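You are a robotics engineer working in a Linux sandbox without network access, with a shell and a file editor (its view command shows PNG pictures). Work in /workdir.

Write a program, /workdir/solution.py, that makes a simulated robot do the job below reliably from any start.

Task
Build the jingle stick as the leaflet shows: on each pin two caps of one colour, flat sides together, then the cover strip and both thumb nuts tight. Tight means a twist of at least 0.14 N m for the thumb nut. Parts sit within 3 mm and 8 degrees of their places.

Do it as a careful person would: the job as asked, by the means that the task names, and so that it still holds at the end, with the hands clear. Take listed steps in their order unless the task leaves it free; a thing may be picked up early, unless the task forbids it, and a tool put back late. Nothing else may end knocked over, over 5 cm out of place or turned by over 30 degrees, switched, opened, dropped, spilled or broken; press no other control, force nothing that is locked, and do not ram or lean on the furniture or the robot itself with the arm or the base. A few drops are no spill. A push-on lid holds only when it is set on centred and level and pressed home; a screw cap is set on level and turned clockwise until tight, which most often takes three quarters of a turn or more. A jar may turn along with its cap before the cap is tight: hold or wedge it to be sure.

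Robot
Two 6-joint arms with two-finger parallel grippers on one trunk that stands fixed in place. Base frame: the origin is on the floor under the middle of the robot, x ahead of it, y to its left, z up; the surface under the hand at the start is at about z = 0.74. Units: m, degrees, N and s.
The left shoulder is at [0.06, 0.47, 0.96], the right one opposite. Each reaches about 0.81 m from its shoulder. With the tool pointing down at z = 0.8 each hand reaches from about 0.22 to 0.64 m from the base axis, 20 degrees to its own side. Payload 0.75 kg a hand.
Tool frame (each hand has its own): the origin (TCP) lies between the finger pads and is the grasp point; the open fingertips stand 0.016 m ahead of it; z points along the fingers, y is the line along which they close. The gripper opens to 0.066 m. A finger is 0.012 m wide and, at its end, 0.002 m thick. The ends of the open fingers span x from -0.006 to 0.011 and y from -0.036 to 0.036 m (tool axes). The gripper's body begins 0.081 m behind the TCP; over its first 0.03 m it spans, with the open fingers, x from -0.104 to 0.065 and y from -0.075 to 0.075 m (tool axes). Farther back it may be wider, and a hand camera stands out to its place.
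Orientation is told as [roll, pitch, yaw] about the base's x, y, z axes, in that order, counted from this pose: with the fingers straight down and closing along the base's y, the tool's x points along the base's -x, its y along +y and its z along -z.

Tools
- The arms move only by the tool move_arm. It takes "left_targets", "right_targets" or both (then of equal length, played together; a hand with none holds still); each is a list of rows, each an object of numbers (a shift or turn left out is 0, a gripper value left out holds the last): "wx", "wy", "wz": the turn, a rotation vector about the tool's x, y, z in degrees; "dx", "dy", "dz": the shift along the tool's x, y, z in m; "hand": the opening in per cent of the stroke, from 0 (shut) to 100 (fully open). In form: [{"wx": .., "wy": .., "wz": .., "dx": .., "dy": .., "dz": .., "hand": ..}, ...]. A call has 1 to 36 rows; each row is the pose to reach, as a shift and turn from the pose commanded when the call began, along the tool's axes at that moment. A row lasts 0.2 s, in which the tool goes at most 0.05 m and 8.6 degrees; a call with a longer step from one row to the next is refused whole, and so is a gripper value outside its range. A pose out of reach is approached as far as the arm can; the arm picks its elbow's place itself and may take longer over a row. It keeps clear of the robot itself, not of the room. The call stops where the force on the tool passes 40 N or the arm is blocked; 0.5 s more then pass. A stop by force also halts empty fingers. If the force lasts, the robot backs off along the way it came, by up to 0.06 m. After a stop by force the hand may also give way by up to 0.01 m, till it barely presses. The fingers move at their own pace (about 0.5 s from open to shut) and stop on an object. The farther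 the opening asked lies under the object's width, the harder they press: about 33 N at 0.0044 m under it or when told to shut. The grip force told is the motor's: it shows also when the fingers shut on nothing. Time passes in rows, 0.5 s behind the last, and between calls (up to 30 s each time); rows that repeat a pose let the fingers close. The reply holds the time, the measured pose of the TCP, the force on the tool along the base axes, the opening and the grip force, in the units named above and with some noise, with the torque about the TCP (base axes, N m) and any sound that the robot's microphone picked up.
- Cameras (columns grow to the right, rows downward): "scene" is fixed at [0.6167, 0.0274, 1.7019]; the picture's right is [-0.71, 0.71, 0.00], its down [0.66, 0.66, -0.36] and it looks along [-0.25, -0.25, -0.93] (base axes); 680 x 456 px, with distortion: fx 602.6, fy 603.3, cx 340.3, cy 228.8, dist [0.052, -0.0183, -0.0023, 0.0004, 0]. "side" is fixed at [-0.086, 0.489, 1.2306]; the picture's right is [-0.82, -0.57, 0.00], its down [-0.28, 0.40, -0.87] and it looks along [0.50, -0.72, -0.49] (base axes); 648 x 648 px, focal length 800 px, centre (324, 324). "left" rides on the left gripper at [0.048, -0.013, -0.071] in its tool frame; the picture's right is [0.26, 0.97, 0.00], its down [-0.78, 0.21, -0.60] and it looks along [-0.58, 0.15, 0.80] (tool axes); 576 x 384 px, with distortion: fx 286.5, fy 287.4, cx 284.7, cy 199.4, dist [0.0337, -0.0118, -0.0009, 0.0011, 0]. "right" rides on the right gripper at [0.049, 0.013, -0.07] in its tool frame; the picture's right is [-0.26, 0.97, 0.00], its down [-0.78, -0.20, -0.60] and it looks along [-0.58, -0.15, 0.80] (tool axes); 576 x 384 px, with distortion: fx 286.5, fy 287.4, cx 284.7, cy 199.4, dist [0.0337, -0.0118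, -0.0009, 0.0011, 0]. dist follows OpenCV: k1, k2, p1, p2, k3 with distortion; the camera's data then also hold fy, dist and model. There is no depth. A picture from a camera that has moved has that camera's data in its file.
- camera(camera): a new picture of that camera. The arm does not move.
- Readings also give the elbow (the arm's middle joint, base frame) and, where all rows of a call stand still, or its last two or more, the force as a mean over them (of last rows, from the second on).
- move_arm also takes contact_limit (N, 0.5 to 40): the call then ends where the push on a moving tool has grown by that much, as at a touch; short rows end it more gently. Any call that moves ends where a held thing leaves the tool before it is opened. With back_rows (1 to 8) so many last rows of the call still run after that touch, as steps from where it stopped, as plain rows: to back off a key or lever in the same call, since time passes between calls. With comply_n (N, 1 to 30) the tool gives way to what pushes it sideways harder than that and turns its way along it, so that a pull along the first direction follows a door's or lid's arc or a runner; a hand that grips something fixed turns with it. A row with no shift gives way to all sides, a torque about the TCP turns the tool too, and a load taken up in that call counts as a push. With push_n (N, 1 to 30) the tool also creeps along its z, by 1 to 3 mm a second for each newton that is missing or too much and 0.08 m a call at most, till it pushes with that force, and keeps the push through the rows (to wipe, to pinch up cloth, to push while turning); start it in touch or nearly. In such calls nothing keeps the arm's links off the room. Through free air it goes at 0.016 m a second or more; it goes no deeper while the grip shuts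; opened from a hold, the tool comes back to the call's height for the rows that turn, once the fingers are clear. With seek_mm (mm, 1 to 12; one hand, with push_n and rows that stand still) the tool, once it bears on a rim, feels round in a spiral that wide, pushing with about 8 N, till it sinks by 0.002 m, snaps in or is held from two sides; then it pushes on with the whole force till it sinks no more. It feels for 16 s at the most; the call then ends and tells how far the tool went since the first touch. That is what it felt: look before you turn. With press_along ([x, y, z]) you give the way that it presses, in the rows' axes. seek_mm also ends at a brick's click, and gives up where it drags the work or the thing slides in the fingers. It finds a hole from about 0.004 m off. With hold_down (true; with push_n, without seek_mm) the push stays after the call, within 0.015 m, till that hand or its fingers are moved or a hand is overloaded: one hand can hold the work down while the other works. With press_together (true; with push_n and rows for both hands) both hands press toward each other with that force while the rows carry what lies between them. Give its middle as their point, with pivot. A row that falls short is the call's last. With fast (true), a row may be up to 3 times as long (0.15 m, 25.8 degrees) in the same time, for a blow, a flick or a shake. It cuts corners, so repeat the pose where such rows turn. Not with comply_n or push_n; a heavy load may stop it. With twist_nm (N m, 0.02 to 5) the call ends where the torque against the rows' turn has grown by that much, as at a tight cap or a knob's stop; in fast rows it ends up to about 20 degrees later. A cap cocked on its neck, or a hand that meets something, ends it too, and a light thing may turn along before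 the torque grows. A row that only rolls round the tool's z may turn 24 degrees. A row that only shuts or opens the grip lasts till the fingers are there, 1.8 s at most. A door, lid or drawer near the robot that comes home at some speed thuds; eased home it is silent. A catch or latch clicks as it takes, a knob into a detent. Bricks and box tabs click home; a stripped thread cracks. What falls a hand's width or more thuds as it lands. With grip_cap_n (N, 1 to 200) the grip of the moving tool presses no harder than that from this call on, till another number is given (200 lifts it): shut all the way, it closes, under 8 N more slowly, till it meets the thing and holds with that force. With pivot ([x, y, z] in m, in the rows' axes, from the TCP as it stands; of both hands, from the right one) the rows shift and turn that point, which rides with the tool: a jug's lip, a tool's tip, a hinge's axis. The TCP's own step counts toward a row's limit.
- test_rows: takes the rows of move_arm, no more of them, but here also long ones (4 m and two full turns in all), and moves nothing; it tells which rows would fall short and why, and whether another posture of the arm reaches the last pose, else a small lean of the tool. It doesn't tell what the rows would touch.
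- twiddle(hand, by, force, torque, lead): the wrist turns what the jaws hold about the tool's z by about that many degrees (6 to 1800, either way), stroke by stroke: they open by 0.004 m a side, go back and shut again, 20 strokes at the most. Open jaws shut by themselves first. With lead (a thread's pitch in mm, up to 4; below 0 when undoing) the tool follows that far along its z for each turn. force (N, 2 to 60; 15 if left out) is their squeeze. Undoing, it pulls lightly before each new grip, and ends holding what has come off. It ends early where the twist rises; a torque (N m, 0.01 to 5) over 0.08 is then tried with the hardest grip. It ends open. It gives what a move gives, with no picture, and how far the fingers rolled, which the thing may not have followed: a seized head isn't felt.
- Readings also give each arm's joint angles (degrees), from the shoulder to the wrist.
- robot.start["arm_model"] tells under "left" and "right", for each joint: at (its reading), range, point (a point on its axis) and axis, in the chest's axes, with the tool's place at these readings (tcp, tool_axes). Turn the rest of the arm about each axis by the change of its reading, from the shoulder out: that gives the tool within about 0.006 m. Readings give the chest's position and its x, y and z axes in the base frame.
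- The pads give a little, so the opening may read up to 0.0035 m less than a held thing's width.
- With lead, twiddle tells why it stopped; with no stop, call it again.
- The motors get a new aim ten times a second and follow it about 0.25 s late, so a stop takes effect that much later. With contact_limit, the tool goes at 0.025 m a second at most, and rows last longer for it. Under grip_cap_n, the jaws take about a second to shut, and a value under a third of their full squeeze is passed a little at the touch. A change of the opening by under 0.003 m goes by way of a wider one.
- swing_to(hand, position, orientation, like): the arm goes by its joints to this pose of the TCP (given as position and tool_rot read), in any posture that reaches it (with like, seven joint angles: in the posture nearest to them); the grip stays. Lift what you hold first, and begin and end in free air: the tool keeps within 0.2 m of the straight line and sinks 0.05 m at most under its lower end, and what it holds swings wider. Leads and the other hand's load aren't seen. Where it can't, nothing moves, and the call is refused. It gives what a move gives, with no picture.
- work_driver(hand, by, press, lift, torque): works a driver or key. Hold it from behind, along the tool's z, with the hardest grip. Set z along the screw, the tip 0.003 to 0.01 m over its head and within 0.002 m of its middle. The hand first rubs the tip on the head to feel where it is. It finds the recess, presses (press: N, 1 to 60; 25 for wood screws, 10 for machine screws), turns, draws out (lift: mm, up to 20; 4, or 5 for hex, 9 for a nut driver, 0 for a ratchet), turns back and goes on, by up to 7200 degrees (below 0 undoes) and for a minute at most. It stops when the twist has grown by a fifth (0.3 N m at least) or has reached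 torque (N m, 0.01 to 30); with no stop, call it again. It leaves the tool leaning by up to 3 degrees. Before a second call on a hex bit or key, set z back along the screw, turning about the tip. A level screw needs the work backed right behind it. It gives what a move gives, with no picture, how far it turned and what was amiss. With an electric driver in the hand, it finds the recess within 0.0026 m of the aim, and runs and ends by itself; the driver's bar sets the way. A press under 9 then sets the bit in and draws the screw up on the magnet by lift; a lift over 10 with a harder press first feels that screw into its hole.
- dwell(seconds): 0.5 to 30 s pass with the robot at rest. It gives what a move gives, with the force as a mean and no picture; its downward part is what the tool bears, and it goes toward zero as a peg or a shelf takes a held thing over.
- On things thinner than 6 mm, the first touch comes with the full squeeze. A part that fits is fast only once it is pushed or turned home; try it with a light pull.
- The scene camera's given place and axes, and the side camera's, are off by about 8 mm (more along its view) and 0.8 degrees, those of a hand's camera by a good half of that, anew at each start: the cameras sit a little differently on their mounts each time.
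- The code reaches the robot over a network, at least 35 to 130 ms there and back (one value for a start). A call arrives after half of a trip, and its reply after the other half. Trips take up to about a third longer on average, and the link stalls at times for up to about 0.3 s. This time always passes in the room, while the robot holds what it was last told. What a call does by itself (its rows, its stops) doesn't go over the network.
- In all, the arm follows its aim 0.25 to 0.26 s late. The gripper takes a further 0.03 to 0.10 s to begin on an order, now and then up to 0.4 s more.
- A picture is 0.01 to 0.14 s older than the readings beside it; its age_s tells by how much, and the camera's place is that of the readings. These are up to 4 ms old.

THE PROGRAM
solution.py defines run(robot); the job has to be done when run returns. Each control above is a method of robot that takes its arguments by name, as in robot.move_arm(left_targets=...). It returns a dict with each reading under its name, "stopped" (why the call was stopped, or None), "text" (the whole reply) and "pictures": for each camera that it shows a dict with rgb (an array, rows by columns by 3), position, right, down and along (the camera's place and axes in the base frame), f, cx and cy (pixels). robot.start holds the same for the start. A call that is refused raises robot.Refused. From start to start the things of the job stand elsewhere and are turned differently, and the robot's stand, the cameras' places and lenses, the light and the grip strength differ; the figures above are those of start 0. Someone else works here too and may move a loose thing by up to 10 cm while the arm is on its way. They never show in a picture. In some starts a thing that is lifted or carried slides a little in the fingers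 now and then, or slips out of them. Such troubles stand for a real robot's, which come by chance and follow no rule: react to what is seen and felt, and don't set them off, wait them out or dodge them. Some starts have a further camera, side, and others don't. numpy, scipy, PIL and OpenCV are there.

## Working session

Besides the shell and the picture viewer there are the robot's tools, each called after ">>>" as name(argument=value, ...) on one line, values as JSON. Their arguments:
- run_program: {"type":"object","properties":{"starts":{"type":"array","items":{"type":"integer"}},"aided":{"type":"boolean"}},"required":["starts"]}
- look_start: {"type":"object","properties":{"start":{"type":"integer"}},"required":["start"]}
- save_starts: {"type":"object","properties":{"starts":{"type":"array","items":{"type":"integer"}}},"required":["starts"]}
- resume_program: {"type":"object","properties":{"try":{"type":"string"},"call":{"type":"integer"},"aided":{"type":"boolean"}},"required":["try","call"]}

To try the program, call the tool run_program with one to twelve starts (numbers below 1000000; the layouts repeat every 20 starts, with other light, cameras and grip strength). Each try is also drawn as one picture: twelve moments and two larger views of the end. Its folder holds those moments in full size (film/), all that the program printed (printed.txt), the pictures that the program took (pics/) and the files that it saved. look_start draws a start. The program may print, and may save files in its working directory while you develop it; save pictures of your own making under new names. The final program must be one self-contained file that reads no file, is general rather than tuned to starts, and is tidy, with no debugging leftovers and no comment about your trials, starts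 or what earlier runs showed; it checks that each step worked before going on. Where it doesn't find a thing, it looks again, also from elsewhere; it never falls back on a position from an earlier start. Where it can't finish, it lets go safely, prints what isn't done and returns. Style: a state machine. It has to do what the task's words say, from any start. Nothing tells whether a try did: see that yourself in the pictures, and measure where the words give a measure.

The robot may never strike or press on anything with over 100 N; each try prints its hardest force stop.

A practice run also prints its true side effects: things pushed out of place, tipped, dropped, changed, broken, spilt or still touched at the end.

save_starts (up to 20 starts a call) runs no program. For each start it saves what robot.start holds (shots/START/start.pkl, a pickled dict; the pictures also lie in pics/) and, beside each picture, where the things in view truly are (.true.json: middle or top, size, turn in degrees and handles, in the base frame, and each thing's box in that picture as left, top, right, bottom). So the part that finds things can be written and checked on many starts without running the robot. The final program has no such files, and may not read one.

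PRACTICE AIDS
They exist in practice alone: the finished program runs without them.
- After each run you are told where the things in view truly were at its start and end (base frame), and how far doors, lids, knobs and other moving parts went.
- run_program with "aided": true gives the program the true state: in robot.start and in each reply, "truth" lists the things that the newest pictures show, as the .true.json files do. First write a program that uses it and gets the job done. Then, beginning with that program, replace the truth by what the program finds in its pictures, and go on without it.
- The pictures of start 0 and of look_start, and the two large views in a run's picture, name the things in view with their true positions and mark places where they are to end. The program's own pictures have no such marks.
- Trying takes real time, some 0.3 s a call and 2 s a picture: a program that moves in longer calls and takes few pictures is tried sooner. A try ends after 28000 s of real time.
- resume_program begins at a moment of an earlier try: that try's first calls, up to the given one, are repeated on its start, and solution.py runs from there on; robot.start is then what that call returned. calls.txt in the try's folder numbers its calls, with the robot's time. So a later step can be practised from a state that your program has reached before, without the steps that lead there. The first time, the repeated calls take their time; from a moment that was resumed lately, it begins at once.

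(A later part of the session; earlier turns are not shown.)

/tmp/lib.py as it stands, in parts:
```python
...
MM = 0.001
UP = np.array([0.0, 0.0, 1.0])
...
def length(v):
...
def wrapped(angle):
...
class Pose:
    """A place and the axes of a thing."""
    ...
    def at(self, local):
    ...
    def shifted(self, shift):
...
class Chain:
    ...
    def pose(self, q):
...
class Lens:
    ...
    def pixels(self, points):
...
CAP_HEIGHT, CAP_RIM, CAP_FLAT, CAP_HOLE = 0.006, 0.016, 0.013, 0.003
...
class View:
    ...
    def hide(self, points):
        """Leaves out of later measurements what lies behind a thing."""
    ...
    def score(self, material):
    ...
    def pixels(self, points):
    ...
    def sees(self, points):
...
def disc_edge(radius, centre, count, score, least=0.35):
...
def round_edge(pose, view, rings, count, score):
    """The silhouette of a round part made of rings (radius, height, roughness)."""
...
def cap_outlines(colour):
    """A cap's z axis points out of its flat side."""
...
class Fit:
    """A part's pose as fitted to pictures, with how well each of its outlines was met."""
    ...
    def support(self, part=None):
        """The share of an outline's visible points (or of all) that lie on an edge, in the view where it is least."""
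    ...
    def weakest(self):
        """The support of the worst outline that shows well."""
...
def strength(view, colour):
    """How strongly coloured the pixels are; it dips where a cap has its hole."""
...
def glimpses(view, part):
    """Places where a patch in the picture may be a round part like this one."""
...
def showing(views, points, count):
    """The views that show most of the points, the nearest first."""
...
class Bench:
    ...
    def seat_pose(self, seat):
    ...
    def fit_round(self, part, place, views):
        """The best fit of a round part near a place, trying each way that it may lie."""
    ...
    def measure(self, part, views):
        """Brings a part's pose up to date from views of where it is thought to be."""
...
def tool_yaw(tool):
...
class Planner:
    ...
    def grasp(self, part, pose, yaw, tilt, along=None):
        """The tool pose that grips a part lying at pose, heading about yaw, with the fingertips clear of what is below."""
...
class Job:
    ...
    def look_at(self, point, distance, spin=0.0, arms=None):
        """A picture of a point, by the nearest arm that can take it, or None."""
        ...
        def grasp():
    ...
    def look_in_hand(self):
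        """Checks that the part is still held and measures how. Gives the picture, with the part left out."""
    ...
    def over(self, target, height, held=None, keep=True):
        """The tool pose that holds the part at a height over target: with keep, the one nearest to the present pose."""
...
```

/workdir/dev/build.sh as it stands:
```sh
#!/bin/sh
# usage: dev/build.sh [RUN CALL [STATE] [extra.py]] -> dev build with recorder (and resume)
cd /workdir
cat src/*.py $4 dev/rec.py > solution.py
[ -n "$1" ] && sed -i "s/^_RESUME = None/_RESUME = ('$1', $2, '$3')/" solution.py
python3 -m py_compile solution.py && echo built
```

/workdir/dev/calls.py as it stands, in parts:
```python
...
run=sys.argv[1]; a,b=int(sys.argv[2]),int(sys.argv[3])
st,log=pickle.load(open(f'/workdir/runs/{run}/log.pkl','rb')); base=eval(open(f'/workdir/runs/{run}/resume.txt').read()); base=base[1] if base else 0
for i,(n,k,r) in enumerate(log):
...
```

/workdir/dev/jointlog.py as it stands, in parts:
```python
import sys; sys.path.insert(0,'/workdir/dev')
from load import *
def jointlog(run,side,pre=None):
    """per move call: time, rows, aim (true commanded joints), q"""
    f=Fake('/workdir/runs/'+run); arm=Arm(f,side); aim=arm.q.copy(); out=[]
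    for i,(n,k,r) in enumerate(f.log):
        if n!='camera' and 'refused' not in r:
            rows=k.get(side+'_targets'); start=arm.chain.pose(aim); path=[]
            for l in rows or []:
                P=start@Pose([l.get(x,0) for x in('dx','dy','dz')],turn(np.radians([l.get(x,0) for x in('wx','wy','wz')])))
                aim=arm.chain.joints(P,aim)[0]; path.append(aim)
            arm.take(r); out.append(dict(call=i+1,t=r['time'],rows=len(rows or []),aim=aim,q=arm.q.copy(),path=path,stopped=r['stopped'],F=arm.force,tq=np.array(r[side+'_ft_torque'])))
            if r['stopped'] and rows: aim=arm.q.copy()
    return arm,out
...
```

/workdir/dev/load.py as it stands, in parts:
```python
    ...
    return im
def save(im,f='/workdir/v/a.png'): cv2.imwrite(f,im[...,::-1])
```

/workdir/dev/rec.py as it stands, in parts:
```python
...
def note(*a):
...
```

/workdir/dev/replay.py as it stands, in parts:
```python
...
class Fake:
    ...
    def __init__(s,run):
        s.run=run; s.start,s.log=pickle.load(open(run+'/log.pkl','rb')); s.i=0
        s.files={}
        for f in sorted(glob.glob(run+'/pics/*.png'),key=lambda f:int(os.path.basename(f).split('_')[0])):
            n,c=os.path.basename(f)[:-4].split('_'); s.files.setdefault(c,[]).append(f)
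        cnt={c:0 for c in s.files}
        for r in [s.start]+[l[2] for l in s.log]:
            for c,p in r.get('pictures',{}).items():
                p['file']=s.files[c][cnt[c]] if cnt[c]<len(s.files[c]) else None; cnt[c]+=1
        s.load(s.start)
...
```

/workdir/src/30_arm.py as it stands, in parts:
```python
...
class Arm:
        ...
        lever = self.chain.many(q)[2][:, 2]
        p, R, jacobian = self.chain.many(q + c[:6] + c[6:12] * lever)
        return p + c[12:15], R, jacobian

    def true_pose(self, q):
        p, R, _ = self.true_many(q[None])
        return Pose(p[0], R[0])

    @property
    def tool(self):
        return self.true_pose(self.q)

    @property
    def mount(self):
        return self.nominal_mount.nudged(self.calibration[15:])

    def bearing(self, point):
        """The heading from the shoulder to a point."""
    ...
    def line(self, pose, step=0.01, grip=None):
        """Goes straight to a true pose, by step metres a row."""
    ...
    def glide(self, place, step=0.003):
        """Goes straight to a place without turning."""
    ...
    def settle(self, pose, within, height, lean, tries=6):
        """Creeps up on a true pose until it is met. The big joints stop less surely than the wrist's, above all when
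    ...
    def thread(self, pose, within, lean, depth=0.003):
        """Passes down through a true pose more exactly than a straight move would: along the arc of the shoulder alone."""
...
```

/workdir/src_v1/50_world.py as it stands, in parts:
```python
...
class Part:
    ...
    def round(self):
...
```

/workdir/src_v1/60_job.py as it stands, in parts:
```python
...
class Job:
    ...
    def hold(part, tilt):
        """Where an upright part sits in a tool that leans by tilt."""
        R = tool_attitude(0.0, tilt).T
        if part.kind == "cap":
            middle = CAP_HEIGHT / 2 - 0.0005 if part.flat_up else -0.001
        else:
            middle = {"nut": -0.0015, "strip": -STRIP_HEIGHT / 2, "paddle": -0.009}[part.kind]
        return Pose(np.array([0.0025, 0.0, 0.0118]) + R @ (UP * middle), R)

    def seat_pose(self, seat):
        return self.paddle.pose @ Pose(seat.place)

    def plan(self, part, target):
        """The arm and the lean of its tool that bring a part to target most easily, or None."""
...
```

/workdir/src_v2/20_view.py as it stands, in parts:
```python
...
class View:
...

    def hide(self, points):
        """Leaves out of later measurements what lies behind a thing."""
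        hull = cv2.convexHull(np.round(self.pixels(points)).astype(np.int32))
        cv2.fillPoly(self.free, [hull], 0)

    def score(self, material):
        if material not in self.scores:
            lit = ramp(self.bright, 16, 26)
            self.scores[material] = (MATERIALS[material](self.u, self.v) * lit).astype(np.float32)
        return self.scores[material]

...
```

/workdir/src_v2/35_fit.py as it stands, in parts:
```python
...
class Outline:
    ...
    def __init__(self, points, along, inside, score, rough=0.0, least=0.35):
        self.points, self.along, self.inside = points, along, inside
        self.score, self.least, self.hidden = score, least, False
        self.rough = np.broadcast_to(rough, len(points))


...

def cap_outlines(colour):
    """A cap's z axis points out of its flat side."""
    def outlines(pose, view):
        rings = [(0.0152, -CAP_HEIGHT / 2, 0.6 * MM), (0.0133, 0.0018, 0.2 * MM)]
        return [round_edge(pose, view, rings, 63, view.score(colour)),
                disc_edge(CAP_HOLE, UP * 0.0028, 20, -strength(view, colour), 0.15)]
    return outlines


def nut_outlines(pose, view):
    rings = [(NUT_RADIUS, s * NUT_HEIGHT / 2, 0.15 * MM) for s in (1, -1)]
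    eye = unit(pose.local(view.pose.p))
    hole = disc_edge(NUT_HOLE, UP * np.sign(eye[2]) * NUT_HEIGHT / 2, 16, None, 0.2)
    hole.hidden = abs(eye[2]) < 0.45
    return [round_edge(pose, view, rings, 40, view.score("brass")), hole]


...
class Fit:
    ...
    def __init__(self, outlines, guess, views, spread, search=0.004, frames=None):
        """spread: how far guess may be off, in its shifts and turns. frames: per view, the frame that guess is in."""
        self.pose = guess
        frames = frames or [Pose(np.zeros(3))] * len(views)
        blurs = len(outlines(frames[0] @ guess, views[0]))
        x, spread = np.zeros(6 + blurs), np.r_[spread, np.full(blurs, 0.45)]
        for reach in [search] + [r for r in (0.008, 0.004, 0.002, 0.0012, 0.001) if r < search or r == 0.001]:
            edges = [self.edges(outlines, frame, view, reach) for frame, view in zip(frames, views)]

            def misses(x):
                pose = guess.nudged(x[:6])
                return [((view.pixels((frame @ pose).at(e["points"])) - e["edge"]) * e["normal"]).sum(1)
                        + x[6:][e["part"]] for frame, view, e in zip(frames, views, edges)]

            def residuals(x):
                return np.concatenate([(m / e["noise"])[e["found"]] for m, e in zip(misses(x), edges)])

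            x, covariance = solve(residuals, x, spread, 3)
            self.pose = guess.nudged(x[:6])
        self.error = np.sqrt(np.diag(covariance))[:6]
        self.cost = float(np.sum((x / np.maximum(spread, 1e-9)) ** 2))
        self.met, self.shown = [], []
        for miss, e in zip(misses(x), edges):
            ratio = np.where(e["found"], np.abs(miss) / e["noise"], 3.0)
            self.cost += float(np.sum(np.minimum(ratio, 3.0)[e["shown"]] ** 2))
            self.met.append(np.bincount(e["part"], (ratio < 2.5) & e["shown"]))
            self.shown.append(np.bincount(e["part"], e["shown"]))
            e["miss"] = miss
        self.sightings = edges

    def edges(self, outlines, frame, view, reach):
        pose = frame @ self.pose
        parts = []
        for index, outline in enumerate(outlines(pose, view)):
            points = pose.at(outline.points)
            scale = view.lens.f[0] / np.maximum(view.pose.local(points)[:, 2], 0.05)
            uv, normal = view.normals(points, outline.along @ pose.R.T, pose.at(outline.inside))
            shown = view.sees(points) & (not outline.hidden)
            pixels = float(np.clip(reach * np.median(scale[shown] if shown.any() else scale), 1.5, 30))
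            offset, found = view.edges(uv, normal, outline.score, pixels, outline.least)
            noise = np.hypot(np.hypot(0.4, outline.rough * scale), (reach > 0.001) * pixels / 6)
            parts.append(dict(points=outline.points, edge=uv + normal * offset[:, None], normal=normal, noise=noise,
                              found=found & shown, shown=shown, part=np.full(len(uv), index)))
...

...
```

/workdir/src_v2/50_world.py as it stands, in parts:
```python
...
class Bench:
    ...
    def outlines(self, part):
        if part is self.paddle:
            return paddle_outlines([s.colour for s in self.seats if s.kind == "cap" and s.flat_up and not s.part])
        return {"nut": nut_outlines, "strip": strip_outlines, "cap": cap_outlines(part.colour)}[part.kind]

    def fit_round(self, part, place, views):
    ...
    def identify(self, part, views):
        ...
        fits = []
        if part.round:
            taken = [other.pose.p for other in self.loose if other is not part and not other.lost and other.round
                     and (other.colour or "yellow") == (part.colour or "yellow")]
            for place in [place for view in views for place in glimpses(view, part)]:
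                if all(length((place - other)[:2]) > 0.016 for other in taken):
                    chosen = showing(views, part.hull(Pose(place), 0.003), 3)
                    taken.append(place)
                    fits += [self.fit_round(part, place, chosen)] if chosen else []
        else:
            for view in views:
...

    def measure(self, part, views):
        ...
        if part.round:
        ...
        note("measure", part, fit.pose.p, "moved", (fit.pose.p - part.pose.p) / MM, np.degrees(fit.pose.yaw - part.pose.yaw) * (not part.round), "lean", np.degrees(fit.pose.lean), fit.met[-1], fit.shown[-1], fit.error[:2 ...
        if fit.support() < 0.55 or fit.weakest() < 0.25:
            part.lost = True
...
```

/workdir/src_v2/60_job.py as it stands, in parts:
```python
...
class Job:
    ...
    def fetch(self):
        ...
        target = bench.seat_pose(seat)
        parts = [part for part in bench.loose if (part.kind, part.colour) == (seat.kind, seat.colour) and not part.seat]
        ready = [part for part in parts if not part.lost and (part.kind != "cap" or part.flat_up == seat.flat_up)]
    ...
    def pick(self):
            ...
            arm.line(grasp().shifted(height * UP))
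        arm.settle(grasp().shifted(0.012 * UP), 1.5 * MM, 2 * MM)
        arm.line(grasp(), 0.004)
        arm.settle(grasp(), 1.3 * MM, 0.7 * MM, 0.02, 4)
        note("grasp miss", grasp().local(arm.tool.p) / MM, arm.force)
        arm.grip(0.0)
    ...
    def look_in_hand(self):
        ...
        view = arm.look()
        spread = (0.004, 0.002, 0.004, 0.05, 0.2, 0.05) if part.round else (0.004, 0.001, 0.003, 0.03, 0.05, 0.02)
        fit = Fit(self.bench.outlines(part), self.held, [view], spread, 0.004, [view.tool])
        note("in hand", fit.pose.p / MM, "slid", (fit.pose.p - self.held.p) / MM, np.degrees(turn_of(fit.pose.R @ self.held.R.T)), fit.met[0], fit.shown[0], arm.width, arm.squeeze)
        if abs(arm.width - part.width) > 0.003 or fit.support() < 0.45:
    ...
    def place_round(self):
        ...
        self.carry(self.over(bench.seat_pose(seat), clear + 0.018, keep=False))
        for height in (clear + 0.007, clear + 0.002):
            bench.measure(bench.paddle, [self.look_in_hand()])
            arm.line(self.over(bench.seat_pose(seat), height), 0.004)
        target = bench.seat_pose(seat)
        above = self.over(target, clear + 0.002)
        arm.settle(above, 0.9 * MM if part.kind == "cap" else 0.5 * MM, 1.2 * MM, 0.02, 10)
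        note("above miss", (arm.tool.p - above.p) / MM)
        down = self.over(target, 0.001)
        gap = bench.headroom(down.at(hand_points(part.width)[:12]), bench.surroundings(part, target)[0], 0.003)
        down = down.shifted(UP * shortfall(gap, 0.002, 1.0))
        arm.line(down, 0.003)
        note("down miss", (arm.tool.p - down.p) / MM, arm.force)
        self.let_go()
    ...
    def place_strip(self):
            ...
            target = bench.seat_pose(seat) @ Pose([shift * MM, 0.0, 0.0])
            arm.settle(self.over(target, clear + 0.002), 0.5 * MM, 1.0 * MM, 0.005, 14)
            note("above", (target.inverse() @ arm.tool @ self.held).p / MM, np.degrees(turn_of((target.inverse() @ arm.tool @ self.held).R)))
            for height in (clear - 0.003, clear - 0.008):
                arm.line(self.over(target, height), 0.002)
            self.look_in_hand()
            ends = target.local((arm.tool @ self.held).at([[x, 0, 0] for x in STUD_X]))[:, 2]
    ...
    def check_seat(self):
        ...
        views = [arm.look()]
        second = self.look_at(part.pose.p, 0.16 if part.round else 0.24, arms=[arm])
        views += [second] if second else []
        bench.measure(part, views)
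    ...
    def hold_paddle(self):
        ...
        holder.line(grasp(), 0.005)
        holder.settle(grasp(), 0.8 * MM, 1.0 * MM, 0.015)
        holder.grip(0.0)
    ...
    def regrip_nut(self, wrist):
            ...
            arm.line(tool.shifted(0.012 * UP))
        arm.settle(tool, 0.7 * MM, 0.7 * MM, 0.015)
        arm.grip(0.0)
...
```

```bash
cd /workdir; cat > dev/ed.py <<'EOF'
def sub(path, old, new, count=1):
    path = path if '/' in path else __import__('glob').glob('/workdir/src/%s*.py' % path)[0]
    s=open(path).read(); assert s.count(old)>=1, (path, old); open(path,'w').write(s.replace(old,new,count))
def between(path, a, b, new):
    path = path if '/' in path else __import__('glob').glob('/workdir/src/%s*.py' % path)[0]
    s=open(path).read(); i=s.index(a); j=s.index(b,i); open(path,'w').write(s[:i]+new+s[j:])
EOF
PYTHONPATH=dev python3 - <<'EOF'
from ed import *
sub('20','''    def hide(self, points):
        """Leaves out of later measurements what lies behind a thing."""
        hull = cv2.convexHull(np.round(self.pixels(points)).astype(np.int32))
        cv2.fillPoly(self.free, [hull], 0)
''','''    def hide(self, points):
        """Leaves out of later measurements what lies behind a thing."""
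        hull = cv2.convexHull(np.round(self.pixels(points)).astype(np.int32))
        cv2.fillPoly(self.free, [hull], 0)

    def overlap(self, points, thing):
        """Which points fall on a thing, given by points on its rim."""
        hull = cv2.convexHull(self.pixels(thing).astype(np.float32))
        return np.array([cv2.pointPolygonTest(hull, uv, False) >= 0 for uv in self.pixels(points).tolist()])
''')
sub('35','''        self.score, self.least, self.hidden = score, least, False
''','''        self.score, self.least, self.hidden = score, least, np.zeros(len(points), bool)
''')
between('35','def cap_outlines(','def nut_outlines','''def cap_outlines(colour, twins):
    """A cap's z axis points out of its flat side. It has no edge against twins, the hulls of things of its colour."""
    def outlines(pose, view):
        rings = [(0.0152, -CAP_HEIGHT / 2, 0.6 * MM), (0.0133, 0.0018, 0.2 * MM)]
        found = [round_edge(pose, view, rings, 63, view.score(colour)),
                 disc_edge(CAP_HOLE, UP * 0.0028, 20, -strength(view, colour), 0.15)]
        for outline in found:
            for twin in twins:
                outline.hidden |= view.overlap(pose.at(outline.points), twin)
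        return found
    return outlines


''')
sub('35','hole.hidden = abs(eye[2]) < 0.45','hole.hidden |= abs(eye[2]) < 0.45')
sub('35','shown = view.sees(points) & (not outline.hidden)','shown = view.sees(points) & ~outline.hidden')
sub('35','''            self.cost += float(np.sum(np.minimum(ratio, 3.0)[e["shown"]] ** 2))
''','''            self.cost += float(np.where(e["shown"], np.minimum(ratio, 3.0) ** 2, 2.0).sum())
''')
sub('50','''        return {"nut": nut_outlines, "strip": strip_outlines, "cap": cap_outlines(part.colour)}[part.kind]
''','''        if part.kind == "cap":
            return cap_outlines(part.colour, [twin.hull(twin.pose, 0.0004) for twin in self.lookalikes(part)
                                              if twin.colour])
        return nut_outlines if part.round else strip_outlines

    def lookalikes(self, part):
        """The other round parts of about this one's colour whose places are known."""
        return [other for other in self.loose if other is not part and other.round and not other.lost
                and (other.colour or "yellow") == (part.colour or "yellow")]
''')
sub('50','''            taken = [other.pose.p for other in self.loose if other is not part and not other.lost and other.round
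                     and (other.colour or "yellow") == (part.colour or "yellow")]
            for place in [place for view in views for place in glimpses(view, part)]:
                if all(length((place - other)[:2]) > 0.016 for other in taken):
                    chosen = showing(views, part.hull(Pose(place), 0.003), 3)
                    taken.append(place)
                    fits += [self.fit_round(part, place, chosen)] if chosen else []
''','''            taken = [other.pose.p for other in self.lookalikes(part)]
            places = [self.seat_pose(seat).p for seat in self.seats if part.pose and not seat.part and part.suits(seat)
                      and length(self.seat_pose(seat).p - part.pose.p) < 0.03]
            for place in [place for view in views for place in glimpses(view, part)]:
                if all(length((place - other)[:2]) > 0.016 for other in taken):
                    taken.append(place)
                    places.append(place)
            for place in places:
                chosen = showing(views, part.hull(Pose(place), 0.003), 3)
                fits += [self.fit_round(part, place, chosen)] if chosen else []
''')
sub('50','''    @property
    def flat_up(self):''','''    def suits(self, seat):
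        return (self.kind, self.colour) == (seat.kind, seat.colour)

    @property
    def flat_up(self):''')
sub('50','if fit.support() < 0.55 or fit.weakest() < 0.25:','if fit.support() < 0.55 or (part is self.paddle and fit.weakest() < 0.25):')
J='60'
sub(J,'if (part.kind, part.colour) == (seat.kind, seat.colour) and not part.seat]','if part.suits(seat) and not part.seat]')
sub(J,'''        arm.settle(grasp().shifted(0.012 * UP), 1.5 * MM, 2 * MM)
        arm.line(grasp(), 0.004)
        arm.settle(grasp(), 1.3 * MM, 0.7 * MM, 0.02, 4)
''','''        arm.settle(grasp().shifted(0.012 * UP), 2 * MM, 3 * MM, 0.02)
        arm.line(grasp(), 0.004)
        arm.settle(grasp(), 1.2 * MM, 0.8 * MM, 0.02, 5)
''')
between(J,'''        spread = (0.004, 0.002, 0.004, 0.05, 0.2, 0.05) if part.round''','''        note("in hand"''','''        snug = (0.0012, 0.0006, 0.0006, 0.02, 0.03, 0.01)
        loose = (0.004, 0.002, 0.004, 0.05, 0.2, 0.05) if part.round else (0.004, 0.001, 0.003, 0.03, 0.05, 0.02)
        fit, slid = (Fit(self.bench.outlines(part), self.held, [view], spread, 0.004, [view.tool]) for spread in (snug, loose))
        note("costs", fit.cost, slid.cost)
        fit = slid if slid.cost < fit.cost - 25 else fit
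''')
between(J,'''        for height in (clear + 0.007, clear + 0.002):''','''        down = self.over(target, 0.001)''','''        bench.measure(bench.paddle, [self.look_in_hand()])
        arm.line(self.over(bench.seat_pose(seat), clear + 0.007), 0.004)
        bench.measure(bench.paddle, [self.look_in_hand()])
        target = bench.seat_pose(seat)
        arm.line(self.over(target, clear + 0.003), 0.004)
        arm.thread(self.over(target, clear), 0.9 * MM if part.kind == "cap" else 0.5 * MM, 0.02)
        note("thread miss", (arm.tool.p - self.over(target, clear).p) / MM, arm.force)
''')
sub(J,'''        arm.line(down, 0.003)
        note("down miss"''','''        arm.glide(down.p)
        note("down miss"''')
sub(J,'''            arm.settle(self.over(target, clear + 0.002), 0.5 * MM, 1.0 * MM, 0.005, 14)
''','''            arm.thread(self.over(target, clear), 0.5 * MM, 0.008, 0.004)
''')
sub(J,'''            for height in (clear - 0.003, clear - 0.008):
                arm.line(self.over(target, height), 0.002)
''','''            arm.glide(self.over(target, clear - 0.008).p, 0.002)
''')
sub(J,'''        second = self.look_at(part.pose.p, 0.16 if part.round else 0.24, arms=[arm])
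''','''        across = wrapped(tool_yaw(arm.tool) - arm.bearing(part.pose.p))
        second = self.look_at(part.pose.p, 0.16 if part.round else 0.24, across - np.copysign(1.2, across), [arm])
''')
sub(J,'holder.settle(grasp(), 0.8 * MM, 1.0 * MM, 0.015)','holder.settle(grasp(), 1.0 * MM, 1.0 * MM, 0.015)')
sub(J,'arm.settle(tool, 0.7 * MM, 0.7 * MM, 0.015)','arm.settle(tool, 0.8 * MM, 1.0 * MM, 0.015)')
EOF
grep -n "settle(" src/*.py; dev/build.sh
```

```text
src/30_arm.py:162:    def settle(self, pose, within, height, lean, tries=6):
src/30_arm.py:185:        self.settle(pose.shifted(0.002 * jacobian[:3, 1] / jacobian[2, 1]), within, 1.2 * MM, lean, 10)
src/60_job.py:178:        arm.settle(grasp().shifted(0.012 * UP), 2 * MM, 3 * MM, 0.02)
src/60_job.py:180:        arm.settle(grasp(), 1.2 * MM, 0.8 * MM, 0.02, 5)
src/60_job.py:333:        arm.settle(down, 3 * MM, 0.8 * MM, 0.03, 2)
src/60_job.py:353:        holder.settle(grasp().shifted(0.045 * UP), 1.5 * MM, 3 * MM, 0.02)
src/60_job.py:355:        holder.settle(grasp(), 1.0 * MM, 1.0 * MM, 0.015)
src/60_job.py:387:        arm.settle(tool, 0.8 * MM, 1.0 * MM, 0.015)
built
```

>>> run_program(starts=[1,13])

```text
start 1: the program ran to its end; ended at 358 s after 238 calls; force stops 0; side effects: none; picture: runs/020_start1/film.png
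truly, at the start (base frame, m): jingle paddle middle [0.434, -0.201, 0.772], turned -91.0 degrees; blue jingle cap middle [0.354, 0.042, 0.76], turned 89.0 degrees; blue jingle cap middle [0.419, -0.474, 0.76], turned 89.0 degrees; yellow jingle cap middle [0.43, 0.111, 0.76], turned 89.0 degrees; yellow jingle cap middle [0.346, -0.348, 0.76], turned 89.0 degrees; green jingle cap middle [0.345, -0.413, 0.76], turned 89.0 degrees; green jingle cap middle [0.355, 0.112, 0.76], turned 89.0 degrees; red jingle cap middle [0.344, -0.478, 0.76], turned 89.0 degrees; red jingle cap middle [0.429, 0.041, 0.76], turned 89.0 degrees; cover strip middle [0.345, -0.143, 0.76], turned -91.0 degrees; thumb nut middle [0.507, -0.069, 0.754], turned 84.0 degrees; thumb nut middle [0.488, -0.318, 0.754], turned -164.0 degrees; jingle stick project board middle [0.39, -0.174, 0.751], turned -91.0 degrees; jingle stick leaflet middle [0.712, -0.118, 0.873], turned -102.0 degrees; teal t-shirt middle [0.609, -0.678, 0.776], its own corners (two of the hem, then the upper outer ends) [[0.605, -0.599, 0.745], [0.613, -0.671, 0.745], [0.511, -0.727, 0.745], [0.686, -0.623, 0.745]], the middle of its top edge [0.586, -0.762, 0.749], 20% lying open; shirt basket middle [0.6, -0.675, 0.765], turned -180.0 degrees
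truly, at the end (base frame, m): jingle paddle middle [0.276, -0.168, 0.772], turned -91.0 degrees; blue jingle cap middle [0.277, -0.044, 0.766], turned 88.0 degrees; blue jingle cap middle [0.277, -0.046, 0.772], turned 148.0 degrees; yellow jingle cap middle [0.277, -0.09, 0.766], turned 75.0 degrees; yellow jingle cap middle [0.277, -0.091, 0.772], turned 118.0 degrees; green jingle cap middle [0.277, -0.133, 0.766], turned 133.0 degrees; green jingle cap middle [0.355, 0.112, 0.76], turned 89.0 degrees; red jingle cap middle [0.275, -0.177, 0.766], turned 148.0 degrees; red jingle cap middle [0.429, 0.041, 0.76], turned 89.0 degrees; cover strip middle [0.345, -0.143, 0.76], turned -91.0 degrees; thumb nut middle [0.507, -0.069, 0.754], turned 84.0 degrees; thumb nut middle [0.488, -0.318, 0.754], turned -164.0 degrees; teal t-shirt middle [0.609, -0.678, 0.776], its own corners (two of the hem, then the upper outer ends) [[0.605, -0.599, 0.745], [0.613, -0.671, 0.745], [0.511, -0.727, 0.745], [0.686, -0.623, 0.745]], the middle of its top edge [0.586, -0.762, 0.749], 20% lying open; shirt basket middle [0.6, -0.675, 0.765], turned -180.0 degrees; jingle stick project board middle [0.39, -0.174, 0.751], turned -91.0 degrees
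check_seat: the blue cap is not where it was
check_seat: the upper yellow cap does not sit right
there is no way to bring the upper yellow cap to its place
Not done: the upper yellow cap is not in place; the upper green cap is not in place; the upper red cap is not in place; the cover strip is not in place; the thumb nut at the head is not in place; the thumb nut at the handle is not in place

start 13: the program ran to its end; ended at 206 s after 123 calls; force stops 0; side effects: none; picture: runs/020_start13/film.png
truly, at the start (base frame, m): jingle paddle middle [0.384, -0.04, 0.772], turned -91.0 degrees; blue jingle cap middle [0.305, 0.204, 0.76], turned 89.0 degrees; blue jingle cap middle [0.367, -0.313, 0.76], turned 89.0 degrees; yellow jingle cap middle [0.381, 0.272, 0.76], turned 89.0 degrees; yellow jingle cap middle [0.295, -0.186, 0.76], turned 89.0 degrees; green jingle cap middle [0.293, -0.251, 0.76], turned 89.0 degrees; green jingle cap middle [0.306, 0.274, 0.76], turned 89.0 degrees; red jingle cap middle [0.292, -0.316, 0.76], turned 89.0 degrees; red jingle cap middle [0.38, 0.202, 0.76], turned 89.0 degrees; cover strip middle [0.295, 0.019, 0.76], turned -91.0 degrees; thumb nut middle [0.565, 0.329, 0.745], turned -110.0 degrees; thumb nut middle [0.376, -0.254, 0.754], turned -33.0 degrees; jingle stick project board middle [0.339, -0.012, 0.751], turned -91.0 degrees; jingle stick leaflet middle [0.67, 0.0, 0.873], turned -81.0 degrees
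truly, at the end (base frame, m): jingle paddle middle [0.383, -0.043, 0.772], turned -91.0 degrees; blue jingle cap middle [0.386, 0.079, 0.766], turned 89.0 degrees; blue jingle cap middle [0.418, 0.1, 0.759], turned 144.0 degrees; yellow jingle cap middle [0.381, 0.272, 0.76], turned 89.0 degrees; yellow jingle cap middle [0.295, -0.186, 0.76], turned 89.0 degrees; green jingle cap middle [0.293, -0.251, 0.76], turned 89.0 degrees; green jingle cap middle [0.306, 0.274, 0.76], turned 89.0 degrees; red jingle cap middle [0.292, -0.316, 0.76], turned 89.0 degrees; red jingle cap middle [0.38, 0.202, 0.76], turned 89.0 degrees; cover strip middle [0.295, 0.019, 0.76], turned -91.0 degrees; thumb nut middle [0.565, 0.329, 0.745], turned -110.0 degrees; thumb nut middle [0.376, -0.254, 0.754], turned -33.0 degrees; teal t-shirt middle [0.56, -0.528, 0.776], its own corners (two of the hem, then the upper outer ends) [[0.555, -0.449, 0.745], [0.563, -0.521, 0.745], [0.461, -0.577, 0.745], [0.636, -0.473, 0.745]], the middle of its top edge [0.536, -0.612, 0.749], 20% lying open; shirt basket middle [0.55, -0.524, 0.765], turned -180.0 degrees
check_seat: the upper blue cap does not sit right
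there is no way to bring the upper blue cap to its place
Not done: the upper blue cap is not in place; the lower yellow cap is not in place; the lower green cap is not in place; the lower red cap is not in place; the upper yellow cap is not in place; the upper green cap is not in place; the upper red cap is not in place; the cover strip is not in place; the thumb nut at the head is not in place; the thumb nut at the handle is not in place
```

```bash
cd /workdir; cut -c1-190 runs/020_start1/trace.txt | sed -n '30,200p' | grep -v "== "; echo; cut -c1-190 runs/020_start13/trace.txt | sed -n '15,200p'| grep -v "== "
```

```text
74 grip left -60.0 0 0.0051 None
76 measure blue cap [0.3555 0.0422 0.7600] moved [-0.04 0.26 -0.31] 0 lean 0.3142 [65 20] [65 20] [0.82 0.89]
78 measure blue cap [0.3566 0.0406 0.7569] moved [1.07 -1.52 -3.12] 0 lean 0.4381 [65 20] [65 20] [0.31 0.32]
82 grasp miss [-0.53 -0.12 -0.79] [1.80 -2.90 0.40]
83 width 0.0312 33.3
85 costs 121.6 115.3
85 in hand [2.73 0.45 9.00] slid [-0.20 0.45 -0.99] [-0.18 -0.93 0.00] [50 20] [58 20] 0.0312 32.6
87 costs 158.6 154.1
87 in hand [3.03 0.34 8.43] slid [0.30 -0.11 -0.57] [-0.26 0.05 -0.00] [44 20] [57 20] 0.0312 32.6
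87 measure paddle [0.2792 -0.1125 0.7491] moved [-0.68 -0.99 -0.39] 0.1139 lean 0.0715 [43 0 0 0 1 0 0] [45 0 0 3 1 0 0] [0.13 0.07]
89 costs 163.6 158.6
89 in hand [3.30 0.29 7.95] slid [0.27 -0.05 -0.48] [0.11 0.25 -0.00] [43 20] [57 20] 0.0312 32.9
89 measure paddle [0.2794 -0.1125 0.7487] moved [0.27 -0.09 -0.48] -0.0507 lean 0.0182 [43 0 0 6 1 0 0] [45 0 0 7 1 0 0] [0.11 0.06]
94 thread miss [0.01 0.61 0.38] [-0.60 1.20 1.40]
95 down miss [-0.09 1.42 -1.14] [-0.20 -0.70 2.50]
100 measure blue cap [0.2790 -0.0434 0.7652] moved [-1.42 3.11 0.60] 0 lean 1.61 [64 15] [65 20] [0.04 0.07]
100 measure paddle [0.2786 -0.1108 0.7480] moved [-0.84 1.79 -0.63] 0.1050 lean 0.1913 [94 27 2 19 19 19] [109 36 8 20 20 20] [0.02 0.05]
100 seated [-1.31 -0.48 1.22] 0
101 grip right 0 0 0.0011 None
103 measure blue cap [0.4212 -0.4743 0.7579] moved [0.39 -0.28 -1.40] 0 lean 1.59 [65 20] [65 20] [1.35 0.24]
105 measure blue cap [0.4209 -0.4741 0.7585] moved [-0.35 0.13 0.61] 0 lean 1.49 [65 20] [65 20] [0.37 0.09]
107 grasp miss [0.44 0.38 -0.10] [-0.80 0.70 1.60]
108 width 0.0312 32.8
110 costs 117.2 121.8
110 in hand [1.81 0.01 12.3] slid [-0.80 0.01 0.10] [-0.44 -0.27 -0.00] [50 20] [57 20] 0.0312 33
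112 costs 118.6 115.6
112 in hand [1.69 -0.05 12.6] slid [-0.12 -0.06 0.28] [-0.24 0.04 -0.00] [36 17] [41 17] 0.0312 33.2
112 measure paddle [0.2791 -0.1099 0.7491] moved [0.51 0.90 1.06] 0.0232 lean 0.1075 [48 0 0 19 0 0] [48 0 0 20 0 0] [0.13 0.06]
114 costs 163.5 142.1
114 in hand [1.66 0.01 12.8] slid [-0.02 0.06 0.20] [-0.34 -0.07 -0.00] [30 10] [38 10] 0.0312 33.1
114 measure paddle [0.2788 -0.1102 0.7490] moved [-0.33 -0.34 -0.05] 0.0481 lean 0.1447 [46 0 0 18 0 0] [47 0 0 20 0 0] [0.14 0.06]
117 thread miss [-0.94 -0.84 -3.05] [-0.80 -2.90 1.20]
118 down miss [-0.62 0.05 0.44] [-1.90 -4.50 1.80]
123 measure blue cap [0.2793 -0.0450 0.7709] moved [-0.32 -0.81 -0.14] 0 lean 0.4025 [3 0] [3 0] [0.37 0.35]
123 SETBACK the blue cap is not where it was
125 found blue cap [0.2797 -0.0452 0.7694] [-0.00 -0.00 -1] -180 1
126 grip left -45 8 0.93 None
128 measure yellow cap [0.4322 0.1101 0.7597] moved [0.44 -0.23 -0.51] 0 lean 1.24 [65 20] [65 20] [1.12 0.76]
130 measure yellow cap [0.4316 0.1106 0.7607] moved [-0.58 0.42 0.98] 0 lean 0.90 [65 20] [65 20] [0.41 0.26]
134 grasp miss [0.68 -0.28 0.00] [0.10 -0.40 1.70]
135 width 0.0304 32.8
137 costs 79.5 78.0
137 in hand [0.95 0.03 8.93] slid [-1.07 0.03 -0.00] [-0.07 -1.29 0.00] [50 20] [54 20] 0.0304 33.4
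139 costs 140.4 131.7
139 in hand [0.86 0.09 9.07] slid [-0.09 0.07 0.14] [-0.04 -0.58 0.00] [43 20] [54 20] 0.0304 32.7
139 measure paddle [0.2782 -0.1105 0.7490] moved [-0.61 -0.27 -0.00] 0.1002 lean 0.0638 [35 0 0 10 0 0] [39 0 0 11 0 0] [0.14 0.20]
141 costs 122.6 122.6
141 in hand [0.77 0.14 9.17] slid [-0.09 0.04 0.10] [0.36 -0.10 -0.01] [46 20] [55 20] 0.0304 32.9
141 measure paddle [0.2782 -0.1105 0.7491] moved [0.01 0.01 0.01] -0.0035 lean 0.0745 [38 0 0 12 0 0] [39 0 0 12 0 0] [0.14 0.18]
146 thread miss [-0.04 0.41 -3.74] [-3.90 9.60 1]
147 down miss [0.87 -1.90 2.92] [0.70 -1.50 2.10]
152 measure yellow cap [0.2785 -0.0899 0.7652] moved [0.10 -1.41 0.15] 0 lean 1.19 [65 14] [65 20] [0.04 0.07]
152 measure paddle [0.2785 -0.1116 0.7484] moved [0.31 -1.12 -0.62] -0.1912 lean 0.1932 [53 30 2 19 19] [82 48 8 20 20] [0.03 0.10]
152 seated [0.2988 -0.2724 0.7780] 0
153 grip right 15.0 0 0.0017 None
155 measure green cap [0.3467 -0.4125 0.7600] moved [-0.41 0.28 -0.00] 0 lean 1.19 [65 20] [65 20] [1.29 0.09]
157 measure green cap [0.3470 -0.4126 0.7597] moved [0.29 -0.07 -0.32] 0 lean 0.8077 [65 20] [65 20] [0.46 0.04]
160 grasp miss [0.6169 0.3190 0.7518] [-1.20 -0.10 -1.40]
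161 width 0.0304 32.6
163 costs 82.5 81.7
163 in hand [2.23 0.01 8.74] slid [-0.20 0.01 0.09] [0.25 -0.62 0.00] [50 20] [55 20] 0.0304 32.7
165 costs 105.0 97.9
165 in hand [2.18 0.01 8.85] slid [-0.06 -0.00 0.10] [0.48 -0.25 0.00] [48 20] [55 20] 0.0304 33.5
165 measure paddle [0.2788 -0.1107 0.7490] moved [0.29 0.92 0.56] 0.1637 lean 0.1472 [48 0 0 0 19] [49 0 0 0 20] [0.13 0.06]
167 costs 125.8 130.6
167 in hand [1.99 -0.08 9.08] slid [-0.19 -0.08 0.24] [0.29 -0.49 0.00] [45 20] [54 20] 0.0304 33.2
167 measure paddle [0.2786 -0.1108 0.7492] moved [-0.16 -0.10 0.25] 0.0056 lean 0.1658 [47 0 0 8 18] [49 0 0 8 20] [0.09 0.05]
170 thread miss [-1.70 -1.74 -3.84] [-1.40 -2.50 0.70]
171 down miss [0.20 -1.25 -0.30] [-2.40 -3.50 0.70]
176 measure green cap [0.2790 -0.1331 0.7663] moved [0.62 -0.34 1.07] 0 lean 3.38 [63 11] [63 20] [0.09 0.06]
176 measure paddle [0.2783 -0.1111 0.7495] moved [-0.31 -0.39 0.28] 0.1093 lean 0.1108 [80 43 7 19] [80 47 8 20] [0.06 0.06]
176 seated [-0.0547 0.8907 0.7923] 0
176 grip right 0 0 0.0037 None
178 measure red cap [0.3460 -0.4777 0.7591] moved [0.23 0.22 -0.78] 0 lean 0.1223 [65 20] [65 20] [1.29 0.24]
180 measure red cap [0.3458 -0.4776 0.7594] moved [-0.20 0.07 0.35] 0 lean 1.06 [65 20] [65 20] [0.40 0.11]
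187 grasp miss [0.0665 0.0822 0.7211] [-0.60 -1.50 -0.80]
188 width 0.0312 33
190 costs 103.6 103.7
190 in hand [2.56 -0.03 8.70] slid [0.06 -0.03 0.01] [0.28 -0.05 -0.00] [50 20] [58 20] 0.0312 32.9
192 costs 145.9 157.8
192 in hand [2.34 -0.10 8.99] slid [-0.21 -0.07 0.29] [0.12 -1.08 -0.00] [46 20] [58 20] 0.0312 32.9
192 measure paddle [0.2790 -0.1108 0.7484] moved [0.71 0.34 -1.11] -0.2311 lean 0.0352 [38 4 8 9] [40 4 8 9] [0.12 0.10]
194 costs 149.9 161.3
194 in hand [2.33 -0.05 9.06] slid [-0.02 0.05 0.07] [-0.45 0.19 -0.00] [46 20] [58 20] 0.0312 33
194 measure paddle [0.2784 -0.1105 0.7490] moved [-0.61 0.32 0.54] 0.0677 lean 0.0067 [36 3 8 0] [37 3 8 3] [0.14 0.16]
198 thread miss [-0.93 -0.04 -2.15] [-0.20 -0.80 1.10]
199 down miss [-1.00 0.39 -0.23] [0.30 0.90 1.70]
204 measure red cap [0.2767 -0.1769 0.7662] moved [-0.94 -0.39 1.23] 0 lean 1.78 [65 17] [65 20] [0.07 0.05]
204 measure paddle [0.2780 -0.1099 0.7500] moved [-0.42 0.54 1.06] 0.0605 lean 0.0958 [58 50 8] [63 50 8] [0.09 0.12]
204 seated [0.93 -0.57 0.17] 0
204 grip right 30.0 0 0.0045 None
206 measure yellow cap [0.3492 -0.3472 0.7574] moved [0.98 0.55 -2.27] 0 lean 2.15 [65 20] [65 20] [1.30 0.48]
208 measure yellow cap [0.3480 -0.3476 0.7596] moved [-1.19 -0.40 2.14] 0 lean 2.16 [63 20] [63 20] [0.36 0.12]
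210 grasp miss [0.25 -0.16 0.58] [-0.40 1.60 1.50]
211 width 0.0312 33.1
213 costs 109.3 111.8
213 in hand [1.51 -0.04 12.5] slid [-0.76 -0.04 0.30] [-0.02 0.35 -0.00] [50 20] [57 20] 0.0312 33.5
215 costs 140.3 153.6
215 in hand [1.52 0.03 12.7] slid [0.01 0.07 0.19] [0.07 0.24 0.00] [32 10] [38 10] 0.0312 33.4
215 measure paddle [0.2784 -0.1099 0.7489] moved [0.44 -0.01 -1.07] -0.1481 lean 0.0122 [40 0 0] [42 0 0] [0.16 6.00]
217 costs 140.7 134.0
217 in hand [1.55 0.07 12.7] slid [0.03 0.03 -0.02] [0.01 0.31 -0.00] [31 8] [36 8] 0.0312 33
217 measure paddle [0.2784 -0.1100 0.7489] moved [0.01 -0.01 -0.03] -0.0399 lean 0.0002 [40 0 0] [41 0 0] [0.16 6.00]
229 thread miss [-0.07 1.30 -0.47] [-3.20 -3.60 5]
230 down miss [0.24 -0.48 0.55] [-0.40 0 6.70]
235 measure yellow cap [0.2788 -0.0903 0.7707] moved [0.03 -2.35 -0.17] 0 lean 1.47 [11 0] [11 0] [0.19 0.31]
235 measure paddle [0.2783 -0.1070 0.7491] moved [-0.10 2.92 0.15] 0.0843 lean 0.1362 [64 0 0] [70 0 0] [0.03 0.33]
235 seated [5.26 0.23 -0.32] 0
235 SETBACK the upper yellow cap does not sit right
235 grip right 60.0 0 0.0001 None
237 measure yellow cap [0.2736 -0.0943 0.7836] moved [-5.13 -3.98 12.8] 0 lean 4.96 [30 0] [30 0] [1.29 1.30]

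53 grip left -45 0 0.0011 None
55 measure blue cap [0.3084 0.2055 0.7595] moved [0.00 -0.05 -0.35] 0 lean 0.0843 [65 20] [65 20] [1.00 0.67]
57 measure blue cap [0.3081 0.2057 0.7603] moved [-0.2636 0.2223 0.8056] 0 lean 0.5987 [65 20] [65 20] [0.29 0.17]
69 grasp miss [1.37 -0.30 -1.13] [-1.30 2.70 -0.20]
70 width 0.0304 27.9
72 costs 129.4 118.0
72 in hand [0.51 0.27 10.8] slid [0.05 0.27 0.22] [1.04 -0.28 0.01] [48 20] [58 20] 0.0304 27.9
74 costs 111.8 121.8
74 in hand [0.46 0.31 11.0] slid [-0.05 0.04 0.23] [0.21 -1.19 0.00] [52 20] [59 20] 0.0304 28.5
74 measure paddle [0.3893 0.0185 0.7491] moved [0.15 0.04 -0.16] 0.1169 lean 0.0534 [39 0 0 0 0 0 0] [40 0 0 0 0 0 0] [0.19 0.10]
76 costs 163.9 176.9
76 in hand [0.43 0.24 11.1] slid [-0.03 -0.06 0.16] [0.05 -0.47 0.00] [43 20] [56 20] 0.0304 28.1
76 measure paddle [0.3895 0.0184 0.7491] moved [0.22 -0.09 0.04] 0.1105 lean 0.0583 [44 0 0 0 0 0 0] [44 0 0 0 0 0 0] [0.17 0.11]
78 thread miss [1.30 -1.27 -0.44] [-1.80 1.90 0.50]
79 down miss [1.49 -1.16 0.60] [1.30 -1.60 1.60]
84 measure blue cap [0.3911 0.0839 0.7671] moved [0.36 -0.52 2.01] 0 lean 0.5061 [65 12] [65 20] [0.05 0.06]
84 measure paddle [0.3896 0.0179 0.7492] moved [0.09 -0.49 0.11] -0.3223 lean 0.0308 [106 48 1 20 19 20] [111 50 8 20 20 20] [0.03 0.05]
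84 seated [0.02 -0.10 1.89] 0
85 grip right 0 22 2.00 None
87 measure blue cap [0.3721 -0.3116 0.7589] moved [0.26 -0.37 -1.00] 0 lean 0.95 [63 20] [65 20] [1.62 0.29]
89 measure blue cap [0.3727 -0.3116 0.7583] moved [0.56 0.00 -0.54] 0 lean 1.22 [65 20] [65 20] [0.62 0.13]
94 grasp miss [0.26 -0.07 0.03] [2 1.50 -1.70]
95 width 0.0313 27.5
97 costs 92.1 90.4
97 in hand [3.29 -0.22 12.7] slid [0.86 -0.22 -0.08] [0.66 -1.23 -0.07] [50 20] [56 20] 0.0313 27.6
99 costs 116.0 108.3
99 in hand [3.49 -0.19 12.6] slid [0.20 0.03 -0.15] [-0.13 0.72 0.01] [37 20] [43 20] 0.0313 27.6
99 measure paddle [0.3899 0.0182 0.7492] moved [0.29 0.22 -0.02] 0.1656 lean 0.1214 [33 0 0 13 0 0] [34 0 0 14 0 0] [0.21 0.08]
101 costs 113.6 97.3
101 in hand [3.57 -0.19 12.4] slid [0.08 0.00 -0.16] [-0.09 -0.06 0.01] [39 20] [45 20] 0.0313 27.7
101 measure paddle [0.3899 0.0181 0.7492] moved [0.03 -0.10 0.00] -0.0325 lean 0.0901 [31 0 0 9 0 0] [31 0 0 10 0 0] [0.21 0.10]
113 thread miss [0.13 -1.62 0.74] [-3.90 -7.20 1.40]
114 down miss [2.65 2.43 8.98] [-5.60 -10.4 5.10]
117 measure blue cap [0.3880 0.0803 0.7663] moved [-3.40 -3.74 -4.91] 0 lean 16.3 [29 0] [29 0] [1.71 1.42]
117 measure paddle [0.3891 0.0160 0.7490] moved [-0.84 -2.08 -0.18] 0.1474 lean 0.0131 [34 0 0 4 0 0] [37 0 0 6 0 0] [0.21 0.18]
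117 seated [1.72 -2.36 -4.72] 16.3
117 SETBACK the upper blue cap does not sit right
120 grip left -68.0 0 3.06 None
122 measure blue cap [0.3893 0.0805 0.7669] moved [1.34 0.16 0.63] 0 lean 18.3 [11 0] [11 0] [1.80 2.50]
```

```bash
cd /workdir; cat > dev/pics.py <<'EOF'
"""usage: pics.py RUN cols scale call call ... -> v/a.png (raw pictures taken by those calls)"""
import sys; sys.path.insert(0,'/workdir/dev')
from replay import *
run,cols,s=sys.argv[1],int(sys.argv[2]),float(sys.argv[3])
f=Fake('/workdir/runs/'+run); base=eval(open(f'/workdir/runs/{run}/resume.txt').read()); base=base[1] if base else 0
ims=[]; crop=None
for c in sys.argv[4:]:
    if c.startswith('crop='): crop=list(map(int,c[5:].split(','))); continue
    i=int(c)-base-1
    while f.log[i][0]!='camera': i-=1
    p=list(f.log[i][2]['pictures'].values())[0]; im=cv2.imread(p['file'])
    im=cv2.resize(im,(576,384))
    if crop: im=im[crop[1]:crop[3],crop[0]:crop[2]]
    im=cv2.resize(im,None,fx=s,fy=s,interpolation=cv2.INTER_CUBIC if s>1 else cv2.INTER_AREA)
    cv2.putText(im,str(i+base+1),(3,14),0,.5,(0,255,255),1); ims.append(im)
while len(ims)%cols: ims.append(ims[0]*0)
cv2.imwrite('/workdir/v/a.png',np.vstack([np.hstack(ims[i:i+cols]) for i in range(0,len(ims),cols)]))
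EOF
python3 dev/pics.py 020_start1 2 1.2 215 217 233 235; cp v/a.png v/b.png; python3 dev/pics.py 020_start13 2 1.2 84 99 101 117
```

```text
(no output)
```

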